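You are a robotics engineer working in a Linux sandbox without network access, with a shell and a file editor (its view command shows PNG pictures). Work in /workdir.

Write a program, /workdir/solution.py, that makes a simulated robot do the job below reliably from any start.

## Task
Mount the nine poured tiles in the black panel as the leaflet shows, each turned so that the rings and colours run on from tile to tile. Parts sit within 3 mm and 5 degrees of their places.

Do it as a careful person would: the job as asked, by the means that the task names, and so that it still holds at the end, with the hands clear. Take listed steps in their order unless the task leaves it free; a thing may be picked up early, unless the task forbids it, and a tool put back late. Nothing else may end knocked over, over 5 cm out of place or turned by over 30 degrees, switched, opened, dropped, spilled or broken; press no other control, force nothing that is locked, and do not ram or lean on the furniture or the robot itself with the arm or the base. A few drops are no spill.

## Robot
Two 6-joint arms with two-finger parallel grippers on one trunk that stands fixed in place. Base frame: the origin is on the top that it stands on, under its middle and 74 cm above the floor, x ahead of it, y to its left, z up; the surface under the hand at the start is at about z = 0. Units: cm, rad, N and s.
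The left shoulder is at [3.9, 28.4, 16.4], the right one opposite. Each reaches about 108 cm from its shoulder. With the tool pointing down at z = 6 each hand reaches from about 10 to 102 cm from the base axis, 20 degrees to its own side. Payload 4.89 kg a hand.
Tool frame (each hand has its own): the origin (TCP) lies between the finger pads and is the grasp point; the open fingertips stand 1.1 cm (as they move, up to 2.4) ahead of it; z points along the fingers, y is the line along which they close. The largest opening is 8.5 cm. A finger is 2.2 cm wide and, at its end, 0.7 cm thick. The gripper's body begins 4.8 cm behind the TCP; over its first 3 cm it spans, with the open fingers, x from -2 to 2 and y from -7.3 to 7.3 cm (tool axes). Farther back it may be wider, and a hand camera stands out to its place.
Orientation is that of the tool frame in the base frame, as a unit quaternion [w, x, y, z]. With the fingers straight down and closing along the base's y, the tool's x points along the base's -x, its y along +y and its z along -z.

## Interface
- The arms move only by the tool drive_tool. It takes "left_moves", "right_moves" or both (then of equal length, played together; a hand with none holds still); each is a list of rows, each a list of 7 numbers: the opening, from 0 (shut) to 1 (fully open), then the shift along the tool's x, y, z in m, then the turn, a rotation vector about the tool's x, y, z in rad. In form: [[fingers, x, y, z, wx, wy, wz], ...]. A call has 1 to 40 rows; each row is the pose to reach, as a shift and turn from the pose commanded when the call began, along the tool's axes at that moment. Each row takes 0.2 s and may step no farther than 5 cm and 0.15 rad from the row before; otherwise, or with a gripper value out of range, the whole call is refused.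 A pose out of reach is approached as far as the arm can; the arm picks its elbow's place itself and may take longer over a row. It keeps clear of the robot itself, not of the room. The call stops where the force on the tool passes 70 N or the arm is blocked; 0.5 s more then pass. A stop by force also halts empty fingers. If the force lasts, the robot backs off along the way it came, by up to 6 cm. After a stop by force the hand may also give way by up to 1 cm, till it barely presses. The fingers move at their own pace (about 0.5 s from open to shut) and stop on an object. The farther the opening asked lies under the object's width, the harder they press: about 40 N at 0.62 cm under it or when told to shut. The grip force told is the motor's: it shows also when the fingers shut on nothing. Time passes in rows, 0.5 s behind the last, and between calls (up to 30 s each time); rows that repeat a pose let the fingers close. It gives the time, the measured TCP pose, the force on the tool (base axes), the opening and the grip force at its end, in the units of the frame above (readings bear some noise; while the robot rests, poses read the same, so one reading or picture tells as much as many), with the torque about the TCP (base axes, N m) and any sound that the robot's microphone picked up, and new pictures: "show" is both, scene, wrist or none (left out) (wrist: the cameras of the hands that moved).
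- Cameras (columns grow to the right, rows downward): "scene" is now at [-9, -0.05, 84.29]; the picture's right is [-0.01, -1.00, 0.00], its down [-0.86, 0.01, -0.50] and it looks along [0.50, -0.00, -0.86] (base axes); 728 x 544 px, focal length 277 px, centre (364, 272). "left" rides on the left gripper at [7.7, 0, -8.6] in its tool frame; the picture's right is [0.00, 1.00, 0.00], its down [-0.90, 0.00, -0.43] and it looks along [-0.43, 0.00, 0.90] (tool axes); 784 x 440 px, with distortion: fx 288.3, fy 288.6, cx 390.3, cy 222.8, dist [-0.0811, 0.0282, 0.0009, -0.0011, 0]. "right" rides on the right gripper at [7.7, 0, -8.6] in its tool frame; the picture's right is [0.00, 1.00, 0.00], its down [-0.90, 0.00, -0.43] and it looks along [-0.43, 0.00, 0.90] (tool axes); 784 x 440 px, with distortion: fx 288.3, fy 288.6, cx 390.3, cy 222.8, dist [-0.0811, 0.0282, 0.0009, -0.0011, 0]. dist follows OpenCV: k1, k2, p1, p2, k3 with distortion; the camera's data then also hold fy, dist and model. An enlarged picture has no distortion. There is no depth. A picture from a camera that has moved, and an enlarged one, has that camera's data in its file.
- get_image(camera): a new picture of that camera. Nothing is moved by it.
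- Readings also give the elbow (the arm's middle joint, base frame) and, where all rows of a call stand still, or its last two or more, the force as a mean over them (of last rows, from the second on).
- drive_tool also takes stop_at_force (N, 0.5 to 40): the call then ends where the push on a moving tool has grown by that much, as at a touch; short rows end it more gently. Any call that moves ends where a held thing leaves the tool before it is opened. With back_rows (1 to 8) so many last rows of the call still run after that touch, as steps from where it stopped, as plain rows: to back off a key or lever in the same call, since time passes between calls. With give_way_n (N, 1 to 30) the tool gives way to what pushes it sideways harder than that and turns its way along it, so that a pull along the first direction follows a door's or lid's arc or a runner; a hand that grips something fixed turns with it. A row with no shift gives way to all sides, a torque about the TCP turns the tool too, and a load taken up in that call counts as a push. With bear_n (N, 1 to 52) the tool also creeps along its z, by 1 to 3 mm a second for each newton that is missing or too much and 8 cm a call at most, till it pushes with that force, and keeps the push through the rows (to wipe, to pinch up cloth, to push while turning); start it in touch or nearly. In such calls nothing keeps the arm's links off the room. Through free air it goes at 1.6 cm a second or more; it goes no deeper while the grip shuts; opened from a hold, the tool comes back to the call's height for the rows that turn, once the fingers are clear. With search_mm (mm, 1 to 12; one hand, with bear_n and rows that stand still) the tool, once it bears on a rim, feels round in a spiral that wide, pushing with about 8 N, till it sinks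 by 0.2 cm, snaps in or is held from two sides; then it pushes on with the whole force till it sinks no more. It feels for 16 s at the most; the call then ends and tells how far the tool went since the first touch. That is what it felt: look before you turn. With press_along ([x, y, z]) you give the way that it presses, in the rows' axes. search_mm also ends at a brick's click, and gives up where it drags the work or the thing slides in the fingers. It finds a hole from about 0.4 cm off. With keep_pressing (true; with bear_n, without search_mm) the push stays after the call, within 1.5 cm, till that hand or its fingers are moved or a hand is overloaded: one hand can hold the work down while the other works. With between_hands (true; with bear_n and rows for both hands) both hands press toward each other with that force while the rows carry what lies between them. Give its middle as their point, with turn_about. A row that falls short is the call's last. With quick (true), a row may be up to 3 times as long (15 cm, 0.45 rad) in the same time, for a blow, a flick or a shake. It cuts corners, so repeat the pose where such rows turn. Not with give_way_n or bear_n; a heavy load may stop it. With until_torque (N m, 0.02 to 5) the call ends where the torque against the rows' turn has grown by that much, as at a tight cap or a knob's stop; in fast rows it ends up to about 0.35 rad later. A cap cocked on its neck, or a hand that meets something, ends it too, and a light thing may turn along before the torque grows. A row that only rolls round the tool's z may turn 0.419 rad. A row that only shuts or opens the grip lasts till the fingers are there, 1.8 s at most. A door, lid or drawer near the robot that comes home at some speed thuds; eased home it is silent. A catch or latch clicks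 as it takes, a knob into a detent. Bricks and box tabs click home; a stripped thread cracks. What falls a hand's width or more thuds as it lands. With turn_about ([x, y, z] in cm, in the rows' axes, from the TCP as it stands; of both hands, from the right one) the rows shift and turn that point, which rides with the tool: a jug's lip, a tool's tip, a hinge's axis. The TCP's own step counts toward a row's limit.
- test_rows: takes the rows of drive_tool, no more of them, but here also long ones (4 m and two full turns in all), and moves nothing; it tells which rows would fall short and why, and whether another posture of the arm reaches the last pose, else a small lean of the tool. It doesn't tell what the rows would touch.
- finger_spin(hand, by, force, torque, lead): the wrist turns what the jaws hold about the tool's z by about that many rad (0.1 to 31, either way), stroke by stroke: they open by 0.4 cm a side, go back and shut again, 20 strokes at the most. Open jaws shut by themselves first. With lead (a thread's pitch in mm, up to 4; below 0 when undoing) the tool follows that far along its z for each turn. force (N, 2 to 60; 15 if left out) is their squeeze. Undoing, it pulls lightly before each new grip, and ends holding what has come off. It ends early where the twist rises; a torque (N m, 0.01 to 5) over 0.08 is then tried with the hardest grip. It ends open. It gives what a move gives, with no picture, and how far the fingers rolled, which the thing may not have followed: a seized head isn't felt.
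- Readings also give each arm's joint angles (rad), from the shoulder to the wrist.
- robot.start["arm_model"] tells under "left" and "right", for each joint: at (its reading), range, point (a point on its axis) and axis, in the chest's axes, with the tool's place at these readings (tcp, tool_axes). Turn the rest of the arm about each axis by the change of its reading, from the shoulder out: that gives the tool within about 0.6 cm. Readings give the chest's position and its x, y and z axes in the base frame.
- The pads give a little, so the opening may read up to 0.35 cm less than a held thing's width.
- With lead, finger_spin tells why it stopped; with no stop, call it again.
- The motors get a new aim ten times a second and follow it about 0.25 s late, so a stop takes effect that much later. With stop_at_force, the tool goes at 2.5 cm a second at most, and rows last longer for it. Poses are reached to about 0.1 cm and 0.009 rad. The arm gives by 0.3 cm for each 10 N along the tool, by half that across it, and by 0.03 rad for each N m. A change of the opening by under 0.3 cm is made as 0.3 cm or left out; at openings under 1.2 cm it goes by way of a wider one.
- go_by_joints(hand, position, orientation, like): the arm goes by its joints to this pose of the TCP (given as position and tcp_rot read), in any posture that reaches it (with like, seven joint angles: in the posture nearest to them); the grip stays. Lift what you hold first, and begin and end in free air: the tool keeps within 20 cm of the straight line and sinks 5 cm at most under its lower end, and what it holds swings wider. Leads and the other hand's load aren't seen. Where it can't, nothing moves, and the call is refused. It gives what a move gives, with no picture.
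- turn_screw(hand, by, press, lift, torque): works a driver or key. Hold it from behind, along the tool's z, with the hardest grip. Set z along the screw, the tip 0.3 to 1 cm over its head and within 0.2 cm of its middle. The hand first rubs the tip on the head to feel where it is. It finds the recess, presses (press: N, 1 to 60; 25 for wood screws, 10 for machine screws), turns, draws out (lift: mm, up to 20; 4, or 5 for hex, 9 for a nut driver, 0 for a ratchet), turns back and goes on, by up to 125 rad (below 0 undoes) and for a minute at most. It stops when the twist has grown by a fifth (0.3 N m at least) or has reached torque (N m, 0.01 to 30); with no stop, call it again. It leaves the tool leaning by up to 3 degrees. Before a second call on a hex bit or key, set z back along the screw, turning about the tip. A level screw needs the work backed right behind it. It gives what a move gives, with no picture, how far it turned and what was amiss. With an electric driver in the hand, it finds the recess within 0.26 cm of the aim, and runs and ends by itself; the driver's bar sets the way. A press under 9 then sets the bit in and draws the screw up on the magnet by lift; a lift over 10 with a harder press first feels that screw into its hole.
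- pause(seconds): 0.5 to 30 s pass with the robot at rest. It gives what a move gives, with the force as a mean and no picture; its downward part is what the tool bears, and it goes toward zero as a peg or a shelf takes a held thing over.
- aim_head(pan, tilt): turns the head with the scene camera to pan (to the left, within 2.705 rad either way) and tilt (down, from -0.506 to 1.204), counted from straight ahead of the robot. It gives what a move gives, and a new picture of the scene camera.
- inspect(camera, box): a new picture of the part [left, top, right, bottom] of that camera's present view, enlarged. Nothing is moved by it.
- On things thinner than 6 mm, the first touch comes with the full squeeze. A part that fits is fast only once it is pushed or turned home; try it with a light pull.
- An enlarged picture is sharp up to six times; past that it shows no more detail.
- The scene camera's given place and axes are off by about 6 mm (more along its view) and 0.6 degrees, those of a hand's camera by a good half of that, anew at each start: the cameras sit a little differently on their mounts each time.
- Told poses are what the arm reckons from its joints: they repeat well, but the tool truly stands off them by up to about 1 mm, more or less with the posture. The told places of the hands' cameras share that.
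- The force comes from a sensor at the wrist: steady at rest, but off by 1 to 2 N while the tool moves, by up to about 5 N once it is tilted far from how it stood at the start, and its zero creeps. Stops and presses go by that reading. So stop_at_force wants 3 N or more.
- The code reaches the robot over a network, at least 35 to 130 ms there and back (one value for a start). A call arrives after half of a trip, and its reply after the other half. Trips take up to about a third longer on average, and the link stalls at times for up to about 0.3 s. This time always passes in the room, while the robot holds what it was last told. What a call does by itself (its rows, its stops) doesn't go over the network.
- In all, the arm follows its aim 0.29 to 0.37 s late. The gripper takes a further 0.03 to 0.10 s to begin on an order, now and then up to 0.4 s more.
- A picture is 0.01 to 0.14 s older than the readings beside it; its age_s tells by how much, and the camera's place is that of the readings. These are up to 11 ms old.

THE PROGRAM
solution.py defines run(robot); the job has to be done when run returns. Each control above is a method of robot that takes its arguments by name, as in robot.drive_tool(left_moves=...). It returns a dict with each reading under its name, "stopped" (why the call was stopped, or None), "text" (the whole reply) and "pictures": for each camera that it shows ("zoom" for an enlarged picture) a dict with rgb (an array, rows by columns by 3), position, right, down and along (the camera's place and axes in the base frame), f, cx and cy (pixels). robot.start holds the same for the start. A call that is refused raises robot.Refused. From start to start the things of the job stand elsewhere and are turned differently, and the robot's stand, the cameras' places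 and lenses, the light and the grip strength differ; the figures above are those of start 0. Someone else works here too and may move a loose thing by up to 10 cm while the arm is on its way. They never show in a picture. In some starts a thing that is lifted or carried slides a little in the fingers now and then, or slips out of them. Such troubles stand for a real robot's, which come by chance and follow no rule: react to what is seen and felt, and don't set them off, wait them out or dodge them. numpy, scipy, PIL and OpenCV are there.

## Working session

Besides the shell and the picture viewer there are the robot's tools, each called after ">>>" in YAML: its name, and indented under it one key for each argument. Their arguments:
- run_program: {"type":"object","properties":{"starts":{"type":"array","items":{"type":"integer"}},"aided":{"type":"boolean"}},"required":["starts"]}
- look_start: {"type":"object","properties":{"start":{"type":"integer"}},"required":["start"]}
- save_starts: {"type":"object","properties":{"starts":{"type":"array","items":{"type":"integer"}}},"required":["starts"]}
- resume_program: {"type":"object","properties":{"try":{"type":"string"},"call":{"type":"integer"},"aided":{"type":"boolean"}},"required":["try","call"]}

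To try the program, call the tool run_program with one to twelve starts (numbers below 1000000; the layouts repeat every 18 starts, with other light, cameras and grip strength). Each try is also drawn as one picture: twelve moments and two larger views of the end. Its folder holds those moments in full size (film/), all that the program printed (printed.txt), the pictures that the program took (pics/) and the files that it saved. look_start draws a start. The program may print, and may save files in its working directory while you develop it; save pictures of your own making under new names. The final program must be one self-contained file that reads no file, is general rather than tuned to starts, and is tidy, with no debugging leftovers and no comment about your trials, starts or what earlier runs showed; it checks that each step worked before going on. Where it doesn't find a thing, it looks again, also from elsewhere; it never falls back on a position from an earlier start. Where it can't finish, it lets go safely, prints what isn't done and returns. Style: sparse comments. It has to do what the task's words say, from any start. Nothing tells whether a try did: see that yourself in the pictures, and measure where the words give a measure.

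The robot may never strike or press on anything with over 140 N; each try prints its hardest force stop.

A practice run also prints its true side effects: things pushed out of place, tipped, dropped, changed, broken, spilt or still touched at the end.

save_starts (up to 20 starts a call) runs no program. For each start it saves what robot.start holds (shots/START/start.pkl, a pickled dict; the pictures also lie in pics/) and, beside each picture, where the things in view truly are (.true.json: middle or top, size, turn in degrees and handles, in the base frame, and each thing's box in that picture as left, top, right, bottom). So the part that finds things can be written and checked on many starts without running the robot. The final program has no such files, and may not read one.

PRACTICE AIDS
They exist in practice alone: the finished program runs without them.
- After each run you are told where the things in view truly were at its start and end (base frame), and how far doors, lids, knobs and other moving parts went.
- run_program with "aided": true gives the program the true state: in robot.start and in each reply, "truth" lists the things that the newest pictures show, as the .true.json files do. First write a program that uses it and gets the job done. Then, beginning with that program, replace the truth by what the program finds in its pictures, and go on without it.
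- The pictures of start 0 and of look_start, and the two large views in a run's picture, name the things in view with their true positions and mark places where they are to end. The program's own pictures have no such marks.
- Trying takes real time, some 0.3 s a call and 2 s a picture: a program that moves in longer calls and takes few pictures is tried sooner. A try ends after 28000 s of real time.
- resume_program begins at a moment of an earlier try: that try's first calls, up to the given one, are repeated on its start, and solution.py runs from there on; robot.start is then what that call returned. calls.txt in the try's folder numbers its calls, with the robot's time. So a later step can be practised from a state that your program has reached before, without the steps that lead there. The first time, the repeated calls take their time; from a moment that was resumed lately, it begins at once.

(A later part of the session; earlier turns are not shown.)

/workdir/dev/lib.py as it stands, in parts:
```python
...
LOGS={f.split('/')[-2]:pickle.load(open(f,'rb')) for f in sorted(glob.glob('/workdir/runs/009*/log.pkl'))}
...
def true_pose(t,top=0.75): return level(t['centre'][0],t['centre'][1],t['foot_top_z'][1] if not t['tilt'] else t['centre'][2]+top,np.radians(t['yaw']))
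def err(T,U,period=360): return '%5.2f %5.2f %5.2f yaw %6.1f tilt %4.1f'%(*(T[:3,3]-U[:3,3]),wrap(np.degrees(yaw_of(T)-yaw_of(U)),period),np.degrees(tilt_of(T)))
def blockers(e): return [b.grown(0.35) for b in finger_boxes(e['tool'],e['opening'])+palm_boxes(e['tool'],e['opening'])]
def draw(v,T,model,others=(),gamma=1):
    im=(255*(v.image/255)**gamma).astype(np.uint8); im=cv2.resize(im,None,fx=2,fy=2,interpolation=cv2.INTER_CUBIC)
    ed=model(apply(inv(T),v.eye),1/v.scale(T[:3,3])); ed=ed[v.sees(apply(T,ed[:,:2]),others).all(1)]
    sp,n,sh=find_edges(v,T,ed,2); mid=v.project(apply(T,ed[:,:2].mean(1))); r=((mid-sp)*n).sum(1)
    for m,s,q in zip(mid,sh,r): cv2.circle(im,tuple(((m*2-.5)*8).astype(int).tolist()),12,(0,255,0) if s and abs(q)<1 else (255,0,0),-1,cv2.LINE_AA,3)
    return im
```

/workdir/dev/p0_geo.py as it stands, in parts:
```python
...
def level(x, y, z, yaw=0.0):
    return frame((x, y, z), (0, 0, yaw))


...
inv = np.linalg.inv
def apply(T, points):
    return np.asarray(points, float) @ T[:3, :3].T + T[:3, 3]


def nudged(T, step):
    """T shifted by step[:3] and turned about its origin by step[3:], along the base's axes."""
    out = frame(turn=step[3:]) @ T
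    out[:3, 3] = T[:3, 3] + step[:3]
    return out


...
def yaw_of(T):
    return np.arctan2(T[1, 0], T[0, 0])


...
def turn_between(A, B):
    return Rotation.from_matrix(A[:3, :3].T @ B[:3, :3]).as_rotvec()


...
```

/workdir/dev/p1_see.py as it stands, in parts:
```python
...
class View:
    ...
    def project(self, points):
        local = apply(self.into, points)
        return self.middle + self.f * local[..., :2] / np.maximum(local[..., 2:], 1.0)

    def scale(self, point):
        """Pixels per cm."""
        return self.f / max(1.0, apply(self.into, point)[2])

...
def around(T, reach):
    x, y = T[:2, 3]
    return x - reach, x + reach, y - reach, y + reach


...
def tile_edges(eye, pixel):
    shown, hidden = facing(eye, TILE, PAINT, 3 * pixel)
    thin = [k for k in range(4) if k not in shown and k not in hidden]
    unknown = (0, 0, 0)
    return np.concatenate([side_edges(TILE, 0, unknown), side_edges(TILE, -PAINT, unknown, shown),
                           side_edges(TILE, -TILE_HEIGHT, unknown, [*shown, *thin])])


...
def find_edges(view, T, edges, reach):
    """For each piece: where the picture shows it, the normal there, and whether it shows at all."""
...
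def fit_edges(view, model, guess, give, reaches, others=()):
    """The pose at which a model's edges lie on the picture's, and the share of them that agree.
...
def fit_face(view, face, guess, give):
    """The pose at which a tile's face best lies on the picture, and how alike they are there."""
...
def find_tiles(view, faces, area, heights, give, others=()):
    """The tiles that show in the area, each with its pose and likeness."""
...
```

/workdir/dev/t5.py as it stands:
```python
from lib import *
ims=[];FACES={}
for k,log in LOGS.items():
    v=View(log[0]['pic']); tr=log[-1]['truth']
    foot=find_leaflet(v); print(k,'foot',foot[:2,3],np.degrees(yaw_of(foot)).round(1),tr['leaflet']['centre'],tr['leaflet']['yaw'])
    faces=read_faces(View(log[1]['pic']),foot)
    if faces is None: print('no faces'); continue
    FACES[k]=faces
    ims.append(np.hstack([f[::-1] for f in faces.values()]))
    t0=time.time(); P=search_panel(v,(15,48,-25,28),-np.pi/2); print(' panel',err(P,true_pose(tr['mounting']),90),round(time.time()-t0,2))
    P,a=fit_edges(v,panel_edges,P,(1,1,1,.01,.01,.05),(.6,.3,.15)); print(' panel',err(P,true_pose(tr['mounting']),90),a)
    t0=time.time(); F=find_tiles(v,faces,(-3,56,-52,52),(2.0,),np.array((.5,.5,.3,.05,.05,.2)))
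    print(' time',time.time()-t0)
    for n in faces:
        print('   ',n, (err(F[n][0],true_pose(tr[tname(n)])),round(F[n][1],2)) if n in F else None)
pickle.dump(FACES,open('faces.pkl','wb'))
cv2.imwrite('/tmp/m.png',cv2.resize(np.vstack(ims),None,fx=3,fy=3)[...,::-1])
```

View /tmp/m.png

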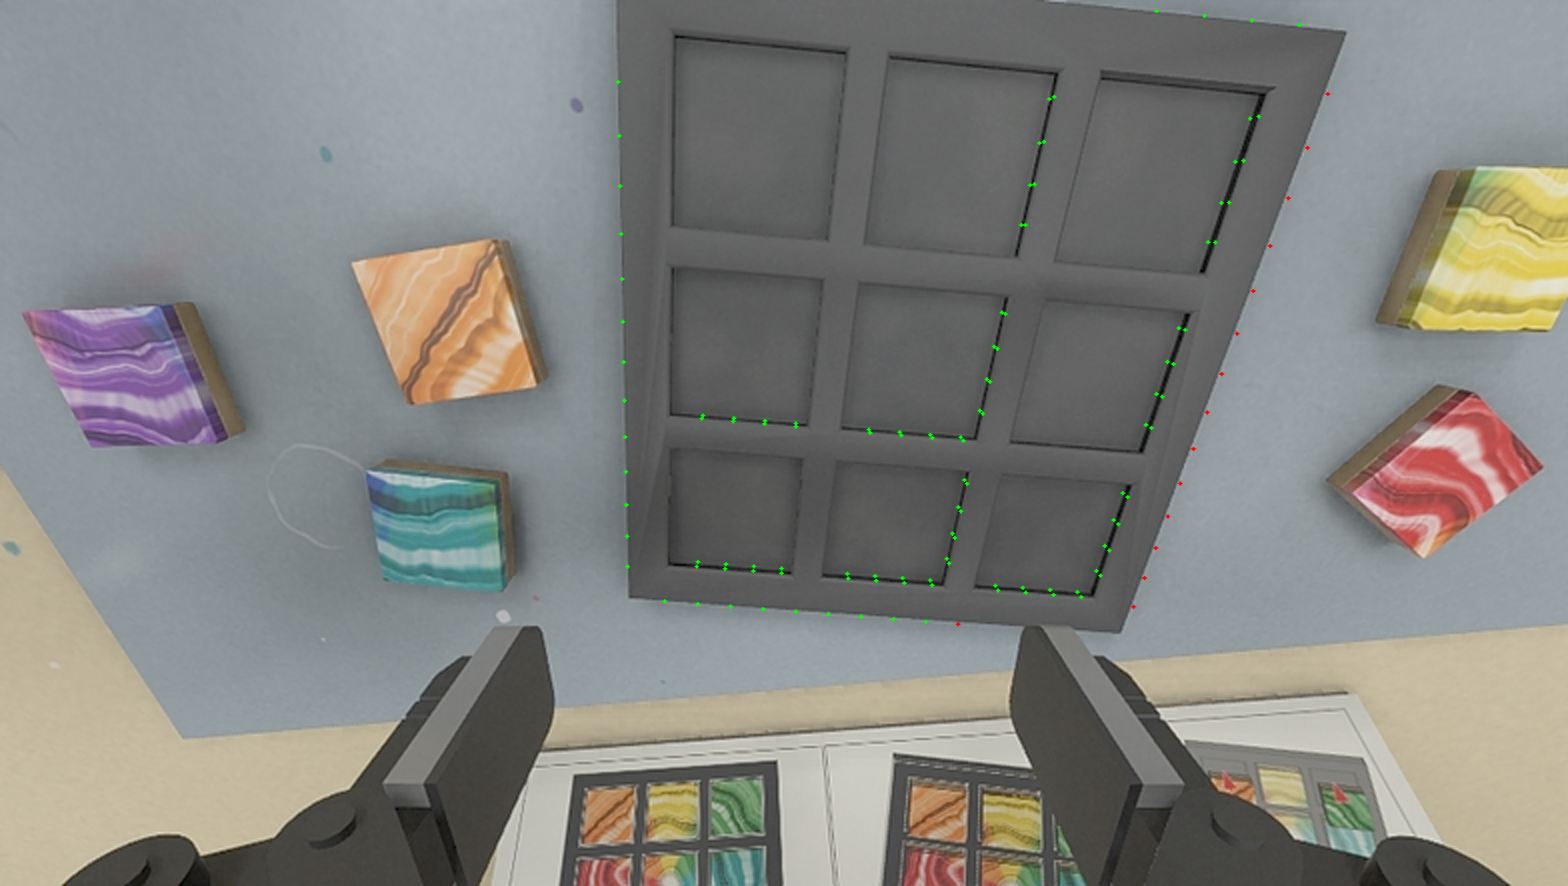

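```bash
cd /workdir/dev; sed -i 's/^PITCH, POCKET, .*/PITCH, POCKET, POCKET_DEPTH, CHAMFER = 6.4, 5.13, 0.5, 0.09/' p0_geo.py; python3 t6.py | grep -E 'mount|^\[|start22'; python3 t5.py >/dev/null 2>&1
cat > t7.py <<'EOF'
from lib import *
MOUNT=pickle.load(open('mount.pkl','rb')); FACES=pickle.load(open('faces.pkl','rb'))
ims=[];D={}
for k,log in LOGS.items():
    faces=FACES[k if '26' not in k else '009_start22']
    for e in log[7:]:
        n='centre' if e['tag']=='white' else e['tag']
        v=View(e['pic'],MOUNT[k],blockers(e)); U=true_pose(e['truth'][e['tag']])
        F=find_tiles(v,{n:faces[n]},around(U,13),(2.1,),np.array((.5,.5,.7,.1,.1,.2)))
        T,l=F[n]
        Q,a=fit_edges(v,tile_edges,T,np.array((.1,.1,.3,.04,.04,.02)),(.15,.08,.05))
        print(k[-2:],n.ljust(6),err(T,U),round(float(l),2),'|',err(Q,U),e['truth'][e['tag']]['tilt'],round(a,2))
        D.setdefault(n,[]).append(np.r_[(inv(Q)@T)[:3,3],np.degrees(turn_between(Q,T))])
        im=draw(v,Q,tile_edges); c=(v.project(Q[:3,3])*2).astype(int); ims.append(im[c[1]-190:c[1]+190,c[0]-190:c[0]+190])
for n,d in D.items(): print(n,np.mean(d,0),np.std(d,0))
ims=[i for i in ims if i.shape[:2]==(380,380)][::3][:12]
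cv2.imwrite('/tmp/m.png',np.vstack([np.hstack(ims[i:i+4]) for i in (0,4,8)])[...,::-1])
EOF
python3 t7.py
```

```text
   mount [ 0.16  0.24 -0.19] [ 0.01 -0.37 -0.41]  0.01  0.09  0.00 yaw    0.1 tilt  0.0 worst 0.046
009_start22  0.37  0.37  0.00 yaw    0.0 tilt  0.0 |  0.15  0.28  0.08 yaw   -0.1 tilt  0.3 1.0 0.21 0.03
009_start22 -0.29  0.04  0.00 yaw    0.0 tilt  0.0 | -0.31  0.18  0.12 yaw   -0.1 tilt  0.3 1.0 0.19 0.03
009_start22 -0.29 -0.29  0.00 yaw    0.0 tilt  0.0 | -0.21 -0.28  0.08 yaw   -0.1 tilt  0.2 1.0 0.21 0.03
009_start22  0.37 -0.29  0.00 yaw    0.0 tilt  0.0 |  0.27 -0.22  0.13 yaw   -0.1 tilt  0.4 1.0 0.19 0.03
   mount [-0.03  0.24  0.22] [ 0.02 -0.32  0.02] -0.00 -0.00  0.00 yaw   -0.2 tilt  0.0 worst 0.023
   mount [-0.11 -0.05 -0.56] [-0.31  0.   -0.51] -0.06 -0.03  0.00 yaw    0.0 tilt  0.0 worst 0.025
   mount [ 0.02  0.3  -0.09] [ 0.03  0.14 -0.16] -0.00  0.10  0.00 yaw    0.0 tilt  0.0 worst 0.039
   mount [-0.37  0.09 -0.01] [ 0.01 -0.28 -0.1 ]  0.02  0.04  0.00 yaw    0.5 tilt  0.0 worst 0.037
[6.394, 5.127, 0.073, 0.479] 0.11361230357406452
19 yellow -0.09 -0.01  0.04 yaw   -0.3 tilt  0.8 0.96 |  0.03  0.06 -0.09 yaw   -0.0 tilt  0.4 0 0.92
19 purple -0.06  0.18 -0.01 yaw    0.0 tilt  1.1 0.95 |  0.04  0.07 -0.14 yaw   -0.7 tilt  1.0 0 0.96
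19 red     0.08  0.01 -0.01 yaw    0.3 tilt  0.6 0.98 |  0.10  0.08 -0.07 yaw    0.1 tilt  1.1 0 0.9
19 teal   -0.06  0.14 -0.08 yaw    0.3 tilt  1.0 0.96 |  0.03  0.14 -0.10 yaw   -0.3 tilt  0.5 0 0.96
19 orange -0.11  0.15  0.04 yaw    0.3 tilt  0.5 0.92 | -0.00  0.09 -0.05 yaw    0.2 tilt  0.3 0 1.0
19 pink   -0.07  0.14  0.07 yaw   -0.5 tilt  0.2 0.98 |  0.01  0.04 -0.02 yaw   -0.5 tilt  0.4 0 0.96
19 blue   -0.04  0.12 -0.03 yaw   -0.5 tilt  5.2 0.94 |  0.02  0.03 -0.11 yaw   -0.5 tilt  6.7 7 0.95
22 centre -0.05 -0.10  0.07 yaw    1.0 tilt  4.6 0.95 | -0.04  0.10 -0.21 yaw    1.0 tilt  4.6 6 0.9
22 yellow -0.14 -0.03  0.08 yaw   -0.1 tilt  0.2 0.94 | -0.01  0.02 -0.07 yaw    0.1 tilt  0.3 0 0.88
22 purple  0.22  0.10 -0.31 yaw    0.8 tilt  2.0 0.9 |  0.01  0.02 -0.10 yaw    0.7 tilt  0.5 0 0.98
22 red     0.04 -0.14 -0.00 yaw    0.6 tilt  0.5 0.97 |  0.07 -0.08 -0.07 yaw    0.3 tilt  0.5 0 0.9
22 teal    0.10 -0.04 -0.06 yaw   -0.3 tilt  0.1 0.93 |  0.04  0.04 -0.10 yaw   -0.5 tilt  0.7 0 1.0
22 orange  0.06  0.07 -0.02 yaw   -0.5 tilt  0.9 0.93 |  0.01 -0.00 -0.08 yaw   -0.3 tilt  0.4 0 0.96
22 pink   -0.14 -0.07  0.12 yaw   -0.2 tilt  1.9 0.96 |  0.02 -0.06 -0.07 yaw    0.4 tilt  0.6 0 1.0
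22 blue   -0.09  0.11  0.09 yaw    0.4 tilt  0.9 0.96 |  0.02 -0.01 -0.09 yaw    0.5 tilt  0.1 0 0.98
26 centre -0.04  0.01  0.21 yaw   -0.4 tilt  1.4 0.97 |  0.04  0.10 -0.15 yaw    0.1 tilt  0.7 0 0.96
26 yellow -0.10 -0.12  0.07 yaw   -0.3 tilt  0.6 0.93 | -0.00 -0.04 -0.05 yaw   -0.1 tilt  0.3 0 0.92
26 purple -0.15  0.02  0.07 yaw    0.2 tilt  2.3 0.95 |  0.03 -0.02 -0.14 yaw   -0.3 tilt  0.9 0 1.0
26 red     0.02 -0.12  0.01 yaw    0.1 tilt  0.5 0.98 |  0.05 -0.06 -0.03 yaw   -0.1 tilt  1.4 0 0.9
26 teal   -0.11 -0.08  0.00 yaw    0.2 tilt  1.4 0.97 |  0.02 -0.06 -0.08 yaw    0.4 tilt  0.3 0 0.98
26 orange  0.00  0.02 -0.00 yaw   -0.1 tilt  0.2 0.95 | -0.06 -0.05 -0.06 yaw    0.1 tilt  0.2 0 0.98
26 green  -0.06  0.07  0.02 yaw    0.5 tilt  3.9 0.88 | -0.01  0.03 -0.13 yaw    0.2 tilt  5.3 6 0.94
26 pink    0.06  0.04  0.06 yaw    0.4 tilt  0.7 0.95 |  0.05 -0.04 -0.06 yaw    0.0 tilt  0.6 0 0.98
30 yellow -0.15  0.07  0.08 yaw    0.3 tilt  1.7 0.95 |  0.00  0.10 -0.07 yaw    0.3 tilt  1.0 0 0.94
30 purple  0.09 -0.01 -0.01 yaw   -0.4 tilt  0.4 0.96 |  0.08  0.08 -0.14 yaw   -0.8 tilt  1.1 0 0.98
30 red    -0.04  0.01  0.10 yaw    0.3 tilt  0.5 0.98 | -0.03  0.07 -0.00 yaw    0.2 tilt  1.3 0 0.81
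30 teal   -0.09 -0.00  0.02 yaw   -0.1 tilt  1.1 0.97 |  0.07  0.00 -0.07 yaw    0.0 tilt  0.2 0 0.96
30 orange  0.10  0.12 -0.01 yaw    0.0 tilt  0.3 0.95 |  0.03  0.06 -0.06 yaw    0.1 tilt  0.6 0 0.94
30 green  -0.10 -0.01  0.07 yaw    0.1 tilt  0.7 0.97 |  0.08 -0.01 -0.09 yaw    0.1 tilt  0.9 0 0.83
30 pink    0.06 -0.05  0.05 yaw   -0.1 tilt  0.8 0.97 |  0.02  0.03  0.03 yaw   -0.2 tilt  0.3 0 0.98
30 blue    0.15  0.10  0.04 yaw   -0.2 tilt  0.9 0.93 | -0.00  0.16 -0.14 yaw    0.2 tilt  0.7 0 0.96
33 centre -0.15 -0.11  0.10 yaw    0.0 tilt  4.1 0.97 |  0.00  0.01 -0.10 yaw   -0.2 tilt  4.7 5 0.85
33 yellow  0.11 -0.08  0.05 yaw    0.2 tilt  1.8 0.95 |  0.12 -0.02 -0.19 yaw    0.7 tilt  1.2 0 0.96
33 purple  0.09 -0.04 -0.01 yaw   -0.4 tilt  1.0 0.97 |  0.03 -0.09 -0.15 yaw   -0.5 tilt  0.6 0 0.96
33 red     0.09 -0.02  0.10 yaw   -0.0 tilt  0.7 0.98 |  0.08 -0.08 -0.13 yaw   -0.1 tilt  0.7 0 1.0
33 teal   -0.05 -0.04 -0.02 yaw   -0.1 tilt  1.4 0.96 |  0.07 -0.01 -0.12 yaw    0.1 tilt  0.2 0 1.0
33 orange  0.20 -0.02 -0.13 yaw   -0.1 tilt  0.8 0.95 |  0.09 -0.02 -0.11 yaw   -0.1 tilt  0.8 0 1.0
33 green   0.11  0.06  0.08 yaw   -0.8 tilt  2.6 0.92 |  0.08 -0.02 -0.05 yaw   -0.0 tilt  0.1 0 0.94
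33 blue    0.00  0.11 -0.05 yaw   -0.7 tilt  1.3 0.93 | -0.04  0.06 -0.18 yaw   -0.3 tilt  0.4 0 0.98
yellow [-0.06  0.09  0.15  0.5   0.23 -0.22] [0.05 0.03 0.04 0.64 0.64 0.17]
purple [-0.1   0.09  0.08  0.38  0.49  0.38] [0.05 0.07 0.15 1.23 1.55 0.22]
red [-0.02  0.05  0.1  -0.39  1.18  0.15] [0.02 0.04 0.07 0.52 0.76 0.09]
teal [-0.07  0.1   0.06  0.67  0.63  0.07] [0.   0.03 0.03 0.63 0.76 0.33]
orange [-0.08  0.07  0.05 -0.15  0.24 -0.09] [0.01 0.01 0.04 0.42 0.18 0.1 ]
pink [-0.07  0.08  0.11  0.54  0.19 -0.02] [0.02 0.05 0.06 1.08 0.35 0.38]
blue [-0.08  0.09  0.14  0.26  0.54 -0.23] [0.05 0.04 0.04 0.76 0.77 0.17]
centre [-0.11  0.04  0.28 -0.43 -0.13 -0.1 ] [0.05 0.12 0.06 1.16 0.13 0.25]
green [-0.07  0.07  0.14 -1.11  0.25 -0.16] [0.01 0.07 0.01 0.99 0.92 0.42]
```

View /tmp/m.png

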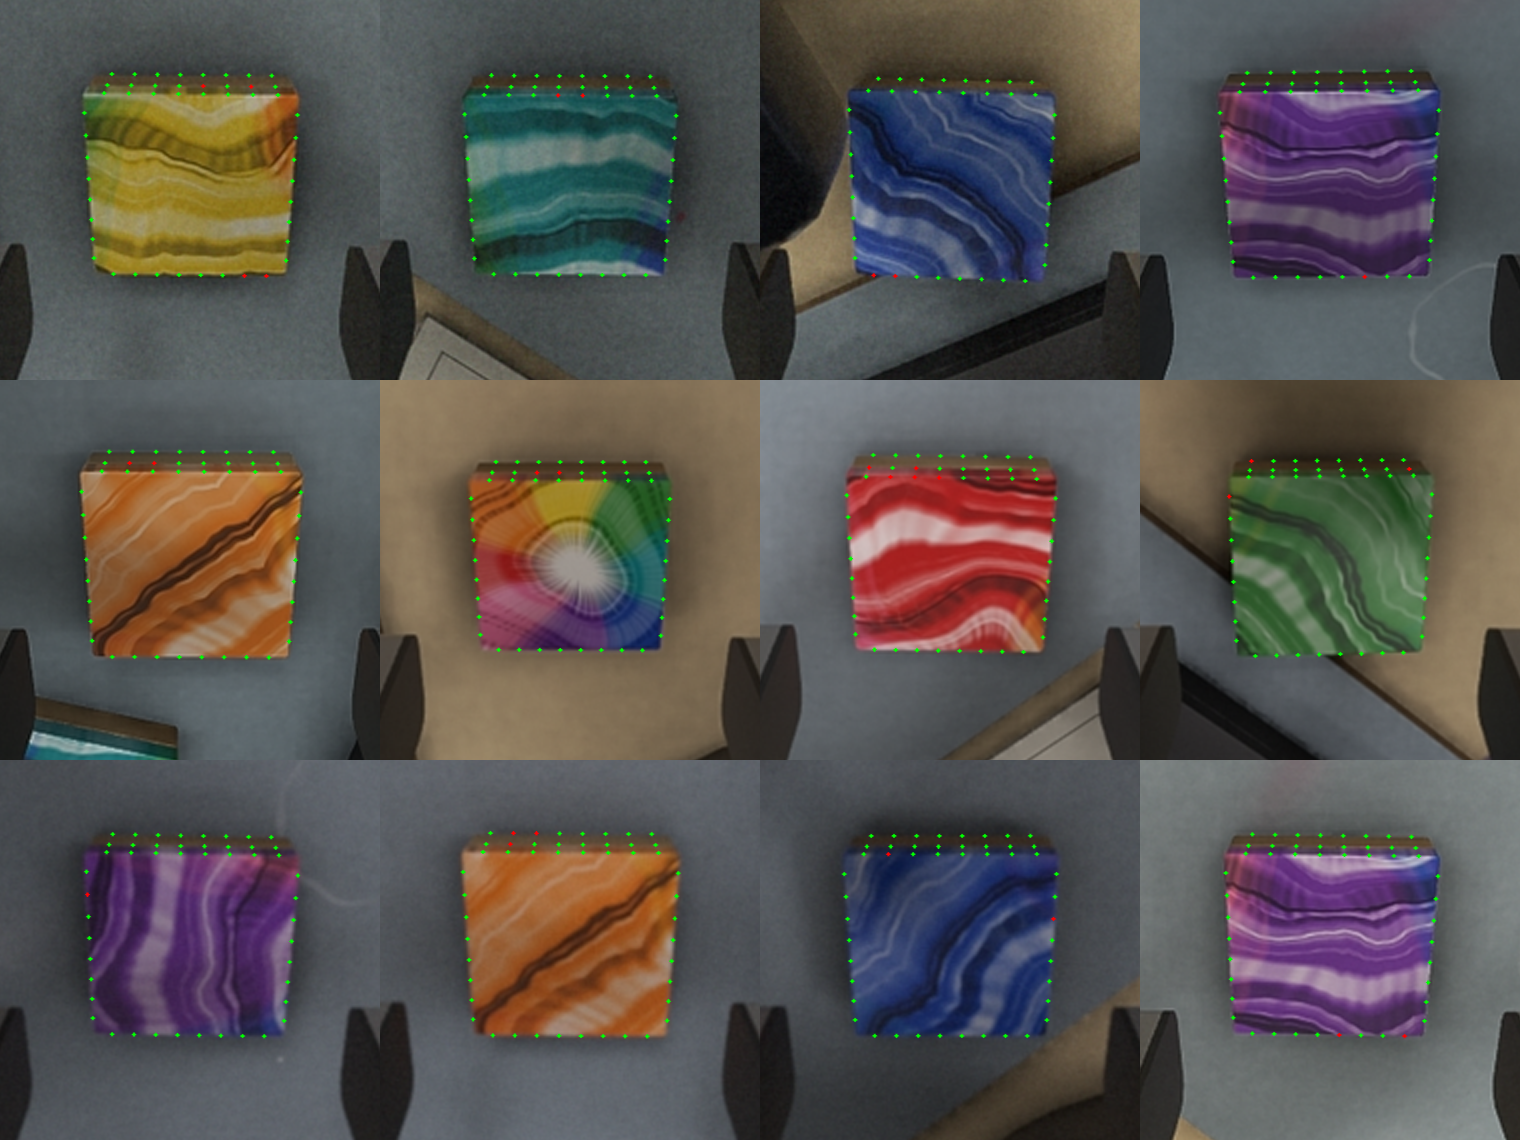

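```bash
cd /workdir/dev; cat > t8.py <<'EOF'
from lib import *
MOUNT=pickle.load(open('mount.pkl','rb')); FACES=pickle.load(open('faces.pkl','rb'))
rows=[]
for k,log in LOGS.items():
    faces=FACES[k if '26' not in k else '009_start22']
    for e in log[7:]:
        if e['truth'][e['tag']]['tilt']: continue
        n='centre' if e['tag']=='white' else e['tag']
        v=View(e['pic'],MOUNT[k],blockers(e)); U=true_pose(e['truth'][e['tag']])
        T,l=fit_face(v,faces[n],U,np.array((.5,.5,.7,.1,.1,.2)))
        Q,a=fit_edges(v,tile_edges,T,np.array((.1,.1,.3,.04,.04,.02)),(.15,.08,.05))
        eye=apply(inv(Q),v.eye)
        ed=tile_edges(eye,1/v.scale(Q[:3,3])); sp,nn,sh=find_edges(v,Q,ed,2); rows.append((v,level(*Q[:2,3],U[2,3],yaw_of(Q)),ed[sh],sp[sh],nn[sh],eye))
def res(x):
    out=[]
    for i,(v,T,ed,sp,n,eye) in enumerate(rows):
        m=ed[:,:2].mean(1).copy(); z=m[:,2].copy(); ax=np.abs(m[:,:2])>2.45
        vis=((np.sign(m[:,:2])*ax)@eye[:2])>2.5
        top=z>-.1
        m[top&~vis,2]=-x[0]; m[top&vis,2]=-x[1]; m[(z<-.1)&(z>-1),2]=-x[2]; m[z<-1,2]=-x[3]
        out.append(((v.project(apply(nudged(T,np.r_[x[4+3*i:6+3*i],0,0,0,x[6+3*i]]),m))-sp)*n).sum(1))
    return np.concatenate(out)
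r=least_squares(res,np.r_[0,0,.6,1.5,np.zeros(3*len(rows))],loss='cauchy',f_scale=.3,max_nfev=25)
print(r.x[:4].round(3).tolist(),np.median(np.abs(r.fun)))
log=pickle.load(open('../runs/005_start0/log.pkl','rb'))
a=log[3]['pic']['rgb'][25:125,250:520]; b=log[3]['pic']['rgb'][190:260,250:520]
cv2.imwrite('/tmp/m.png',cv2.resize(np.vstack([a,b]),None,fx=4,fy=4,interpolation=cv2.INTER_CUBIC)[...,::-1])
EOF
python3 t8.py
```

```text
[0.027, -0.001, 0.563, 1.379] 0.15290992313031856
```

View /tmp/m.png

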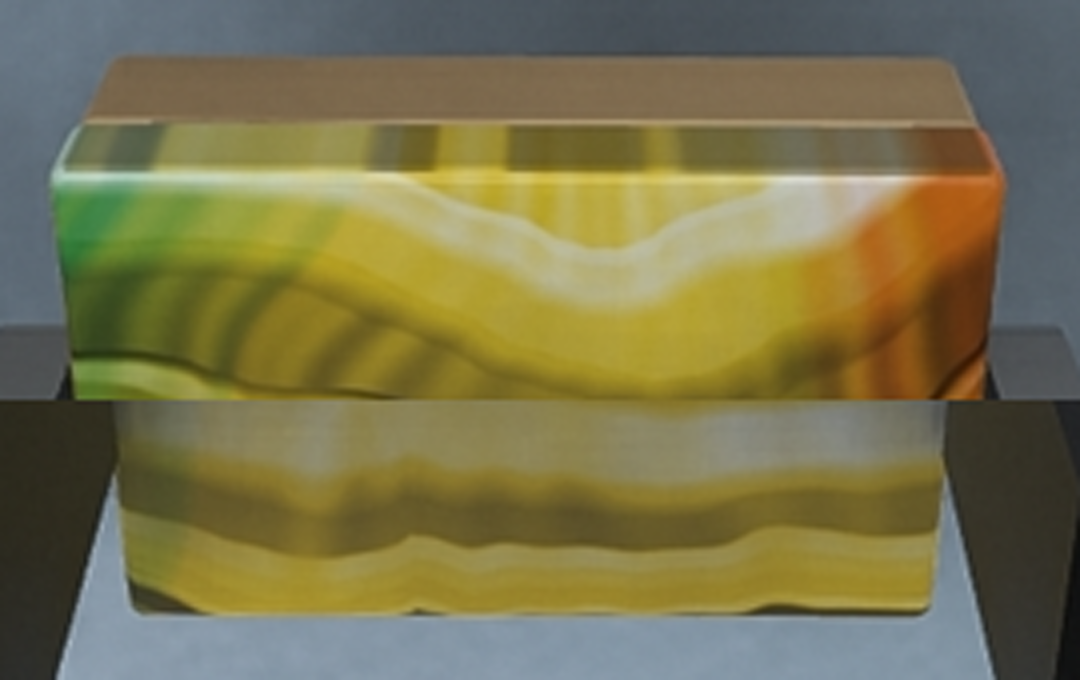

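```bash
cd /workdir; ls; ls dev; wc -l dev/p*.py; cat dev/p0_geo.py
```

```text
dev
pics
runs
shots
solution.py
start0
base.py
ex1.py
ex2.py
ex3.py
ex4.py
ex5.py
ex6.py
faces.pkl
lib.py
mont.py
mount.pkl
p0_geo.py
p1_see.py
p2_arm.py
t1.py
t2.py
t3.py
t4.py
t5.py
t6.py
t7.py
t8.py
  176 dev/p0_geo.py
  329 dev/p1_see.py
  104 dev/p2_arm.py
  609 total
"""Mount nine poured tiles in the black panel, as the leaflet shows. Lengths are in cm."""
import itertools

import cv2
import numpy as np
from scipy.ndimage import gaussian_filter1d
from scipy.optimize import least_squares
from scipy.spatial.transform import Rotation

TILE, TILE_HEIGHT, PAINT = 5.0, 1.5, 0.6
PANEL, PANEL_HEIGHT, PANEL_TOP = 21.2, 1.7, 2.3
PITCH, POCKET, POCKET_DEPTH, CHAMFER = 6.4, 5.13, 0.5, 0.09
BOARD_TOP = 0.6
SHEET_WIDTH, SHEET_LENGTH, SHEET_LEAN = 42.0, 30.3, np.radians(29.5)
# The leaflet's view from above: its middle on the sheet, and its side.
PLAN_MIDDLE, PLAN_SIDE = (12.55, 6.65), 10.25
PLAN_SCALE = PLAN_SIDE / PANEL
FACE = 4.5
ALIKE, SURE = 0.5, 0.75

# Row and column in the view from above, in the order of the leaflet's steps.
CELLS = {"centre": (1, 1), "yellow": (2, 1), "purple": (0, 1), "red": (1, 2), "teal": (1, 0),
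         "orange": (2, 2), "green": (2, 0), "pink": (0, 2), "blue": (0, 0)}

FULL_OPENING = 8.5
GRIP_DEPTH = 0.75
TRAVEL_Z = 8.0


# ---------------------------------------------------------------- geometry

def frame(position=(0, 0, 0), turn=(0, 0, 0)):
    T = np.eye(4)
    T[:3, :3] = Rotation.from_rotvec(turn).as_matrix()
    T[:3, 3] = position
    return T


def level(x, y, z, yaw=0.0):
    return frame((x, y, z), (0, 0, yaw))


DOWN = frame(turn=(np.pi, 0, 0))
inv = np.linalg.inv


def apply(T, points):
    return np.asarray(points, float) @ T[:3, :3].T + T[:3, 3]


def nudged(T, step):
    """T shifted by step[:3] and turned about its origin by step[3:], along the base's axes."""
    out = frame(turn=step[3:]) @ T
    out[:3, 3] = T[:3, 3] + step[:3]
    return out


def raised(T, height):
    return level(0, 0, height) @ T


def yaw_of(T):
    return np.arctan2(T[1, 0], T[0, 0])


def tilt_of(T):
    return np.arccos(min(1.0, abs(T[2, 2])))


def wrap(angle, period=2 * np.pi):
    return (angle + period / 2) % period - period / 2


def turn_between(A, B):
    return Rotation.from_matrix(A[:3, :3].T @ B[:3, :3]).as_rotvec()


def distance(A, B):
    return np.linalg.norm(A[:3, 3] - B[:3, 3])


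def square(side):
    return side / 2 * np.array([[-1, 1, 0], [1, 1, 0], [1, -1, 0], [-1, -1, 0.0]])


def interpolate(start, poses, step, turn):
    out = []
    for goal in poses:
        rotation = turn_between(start, goal)
        count = int(max(1, np.ceil(distance(start, goal) / step), np.ceil(np.linalg.norm(rotation) / turn)))
        for share in np.arange(1, count + 1) / count:
            T = start @ frame(turn=share * rotation)
            T[:3, 3] += share * (goal[:3, 3] - start[:3, 3])
            out.append(T)
        start = goal
    return out


class Box:
    def __init__(self, pose, low, high):
        self.pose, self.into = pose, inv(pose)
        self.low, self.high = np.minimum(low, high), np.maximum(low, high)

    def gap(self, points):
        local = apply(self.into, points)
        out = np.maximum(self.low - local, local - self.high)
        return np.linalg.norm(np.maximum(out, 0), axis=-1) + np.minimum(out.max(axis=-1), 0)

    def hides(self, eye, points):
        start = apply(self.into, eye)
        ray = apply(self.into, points) - start + 1e-9
        a, b = (self.low - start) / ray, (self.high - start) / ray
        enter, leave = np.minimum(a, b).max(axis=-1), np.maximum(a, b).min(axis=-1)
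        return (enter < leave) & (enter < 1) & (leave > 0)

    def grown(self, margin):
        return Box(self.pose, self.low - margin, self.high + margin)

    def surface(self, spacing):
        axes = [np.linspace(a, b, int((b - a) / spacing) + 2) for a, b in zip(self.low, self.high)]
        grid = np.stack(np.meshgrid(*axes), axis=-1).reshape(-1, 3)
        return apply(self.pose, grid[((grid == self.low) | (grid == self.high)).any(axis=1)])


def tile_box(T):
    return Box(T, (-TILE / 2, -TILE / 2, -TILE_HEIGHT), (TILE / 2, TILE / 2, 0))


def panel_box(T):
    return Box(T, (-PANEL / 2, -PANEL / 2, -PANEL_HEIGHT), (PANEL / 2, PANEL / 2, 0))


def sheet_frame(foot):
    return foot @ frame(turn=(np.pi / 2 - SHEET_LEAN, 0, 0))


def leaflet_box(foot):
    return Box(sheet_frame(foot), (-SHEET_WIDTH / 2, 0, -18), (SHEET_WIDTH / 2, SHEET_LENGTH, 0))


def seat(panel, name):
    row, column = CELLS[name]
    return panel @ level((column - 1) * PITCH, (1 - row) * PITCH, TILE_HEIGHT - POCKET_DEPTH)


def tips_ahead(opening):
    return np.interp(opening, (0, 5.0, 5.6, 6.5, 8.5), (2.41, 2.09, 1.97, 1.75, 1.09))


def finger_boxes(tool, opening):
    """Pads and their backs."""
    inner, tip = opening / 2, tips_ahead(opening)
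    return [Box(tool, (-width, side * (inner + near), tip - 3.8), (width, side * (inner + far), tip - back))
            for side in (-1, 1) for width, near, far, back in ((1.1, 0, 0.72, 0), (0.9, 0.72, 1.45, 0.62))]


def palm_boxes(tool, opening):
    """Knuckles and palm."""
    inner, tip = opening / 2, tips_ahead(opening)
    return [Box(tool, (-2, -4.4, -8.8), (2, 4.4, -4.8))] + [
        Box(tool, (-2, side * inner, -8.8), (2, side * 7.3, tip - 3.6)) for side in (-1, 1)]


def hand_points(opening):
    """Points on the whole hand with its camera and wrist, in the tool's frame."""
    tool = np.eye(4)
    bulk = palm_boxes(tool, opening) + [Box(tool, (-5.8, -4.5, -31), (4.5, 4.5, -8.4)),
                                        Box(tool, (4.5, -2, -13), (9.8, 2, -8.4))]
    return np.vstack([box.surface(0.35) for box in finger_boxes(tool, opening)] + [box.surface(2.5) for box in bulk])


def clearance(points, poses, boxes):
    cloud = np.vstack([apply(T, points) for T in poses])
    return min(box.gap(cloud).min() for box in boxes)
```

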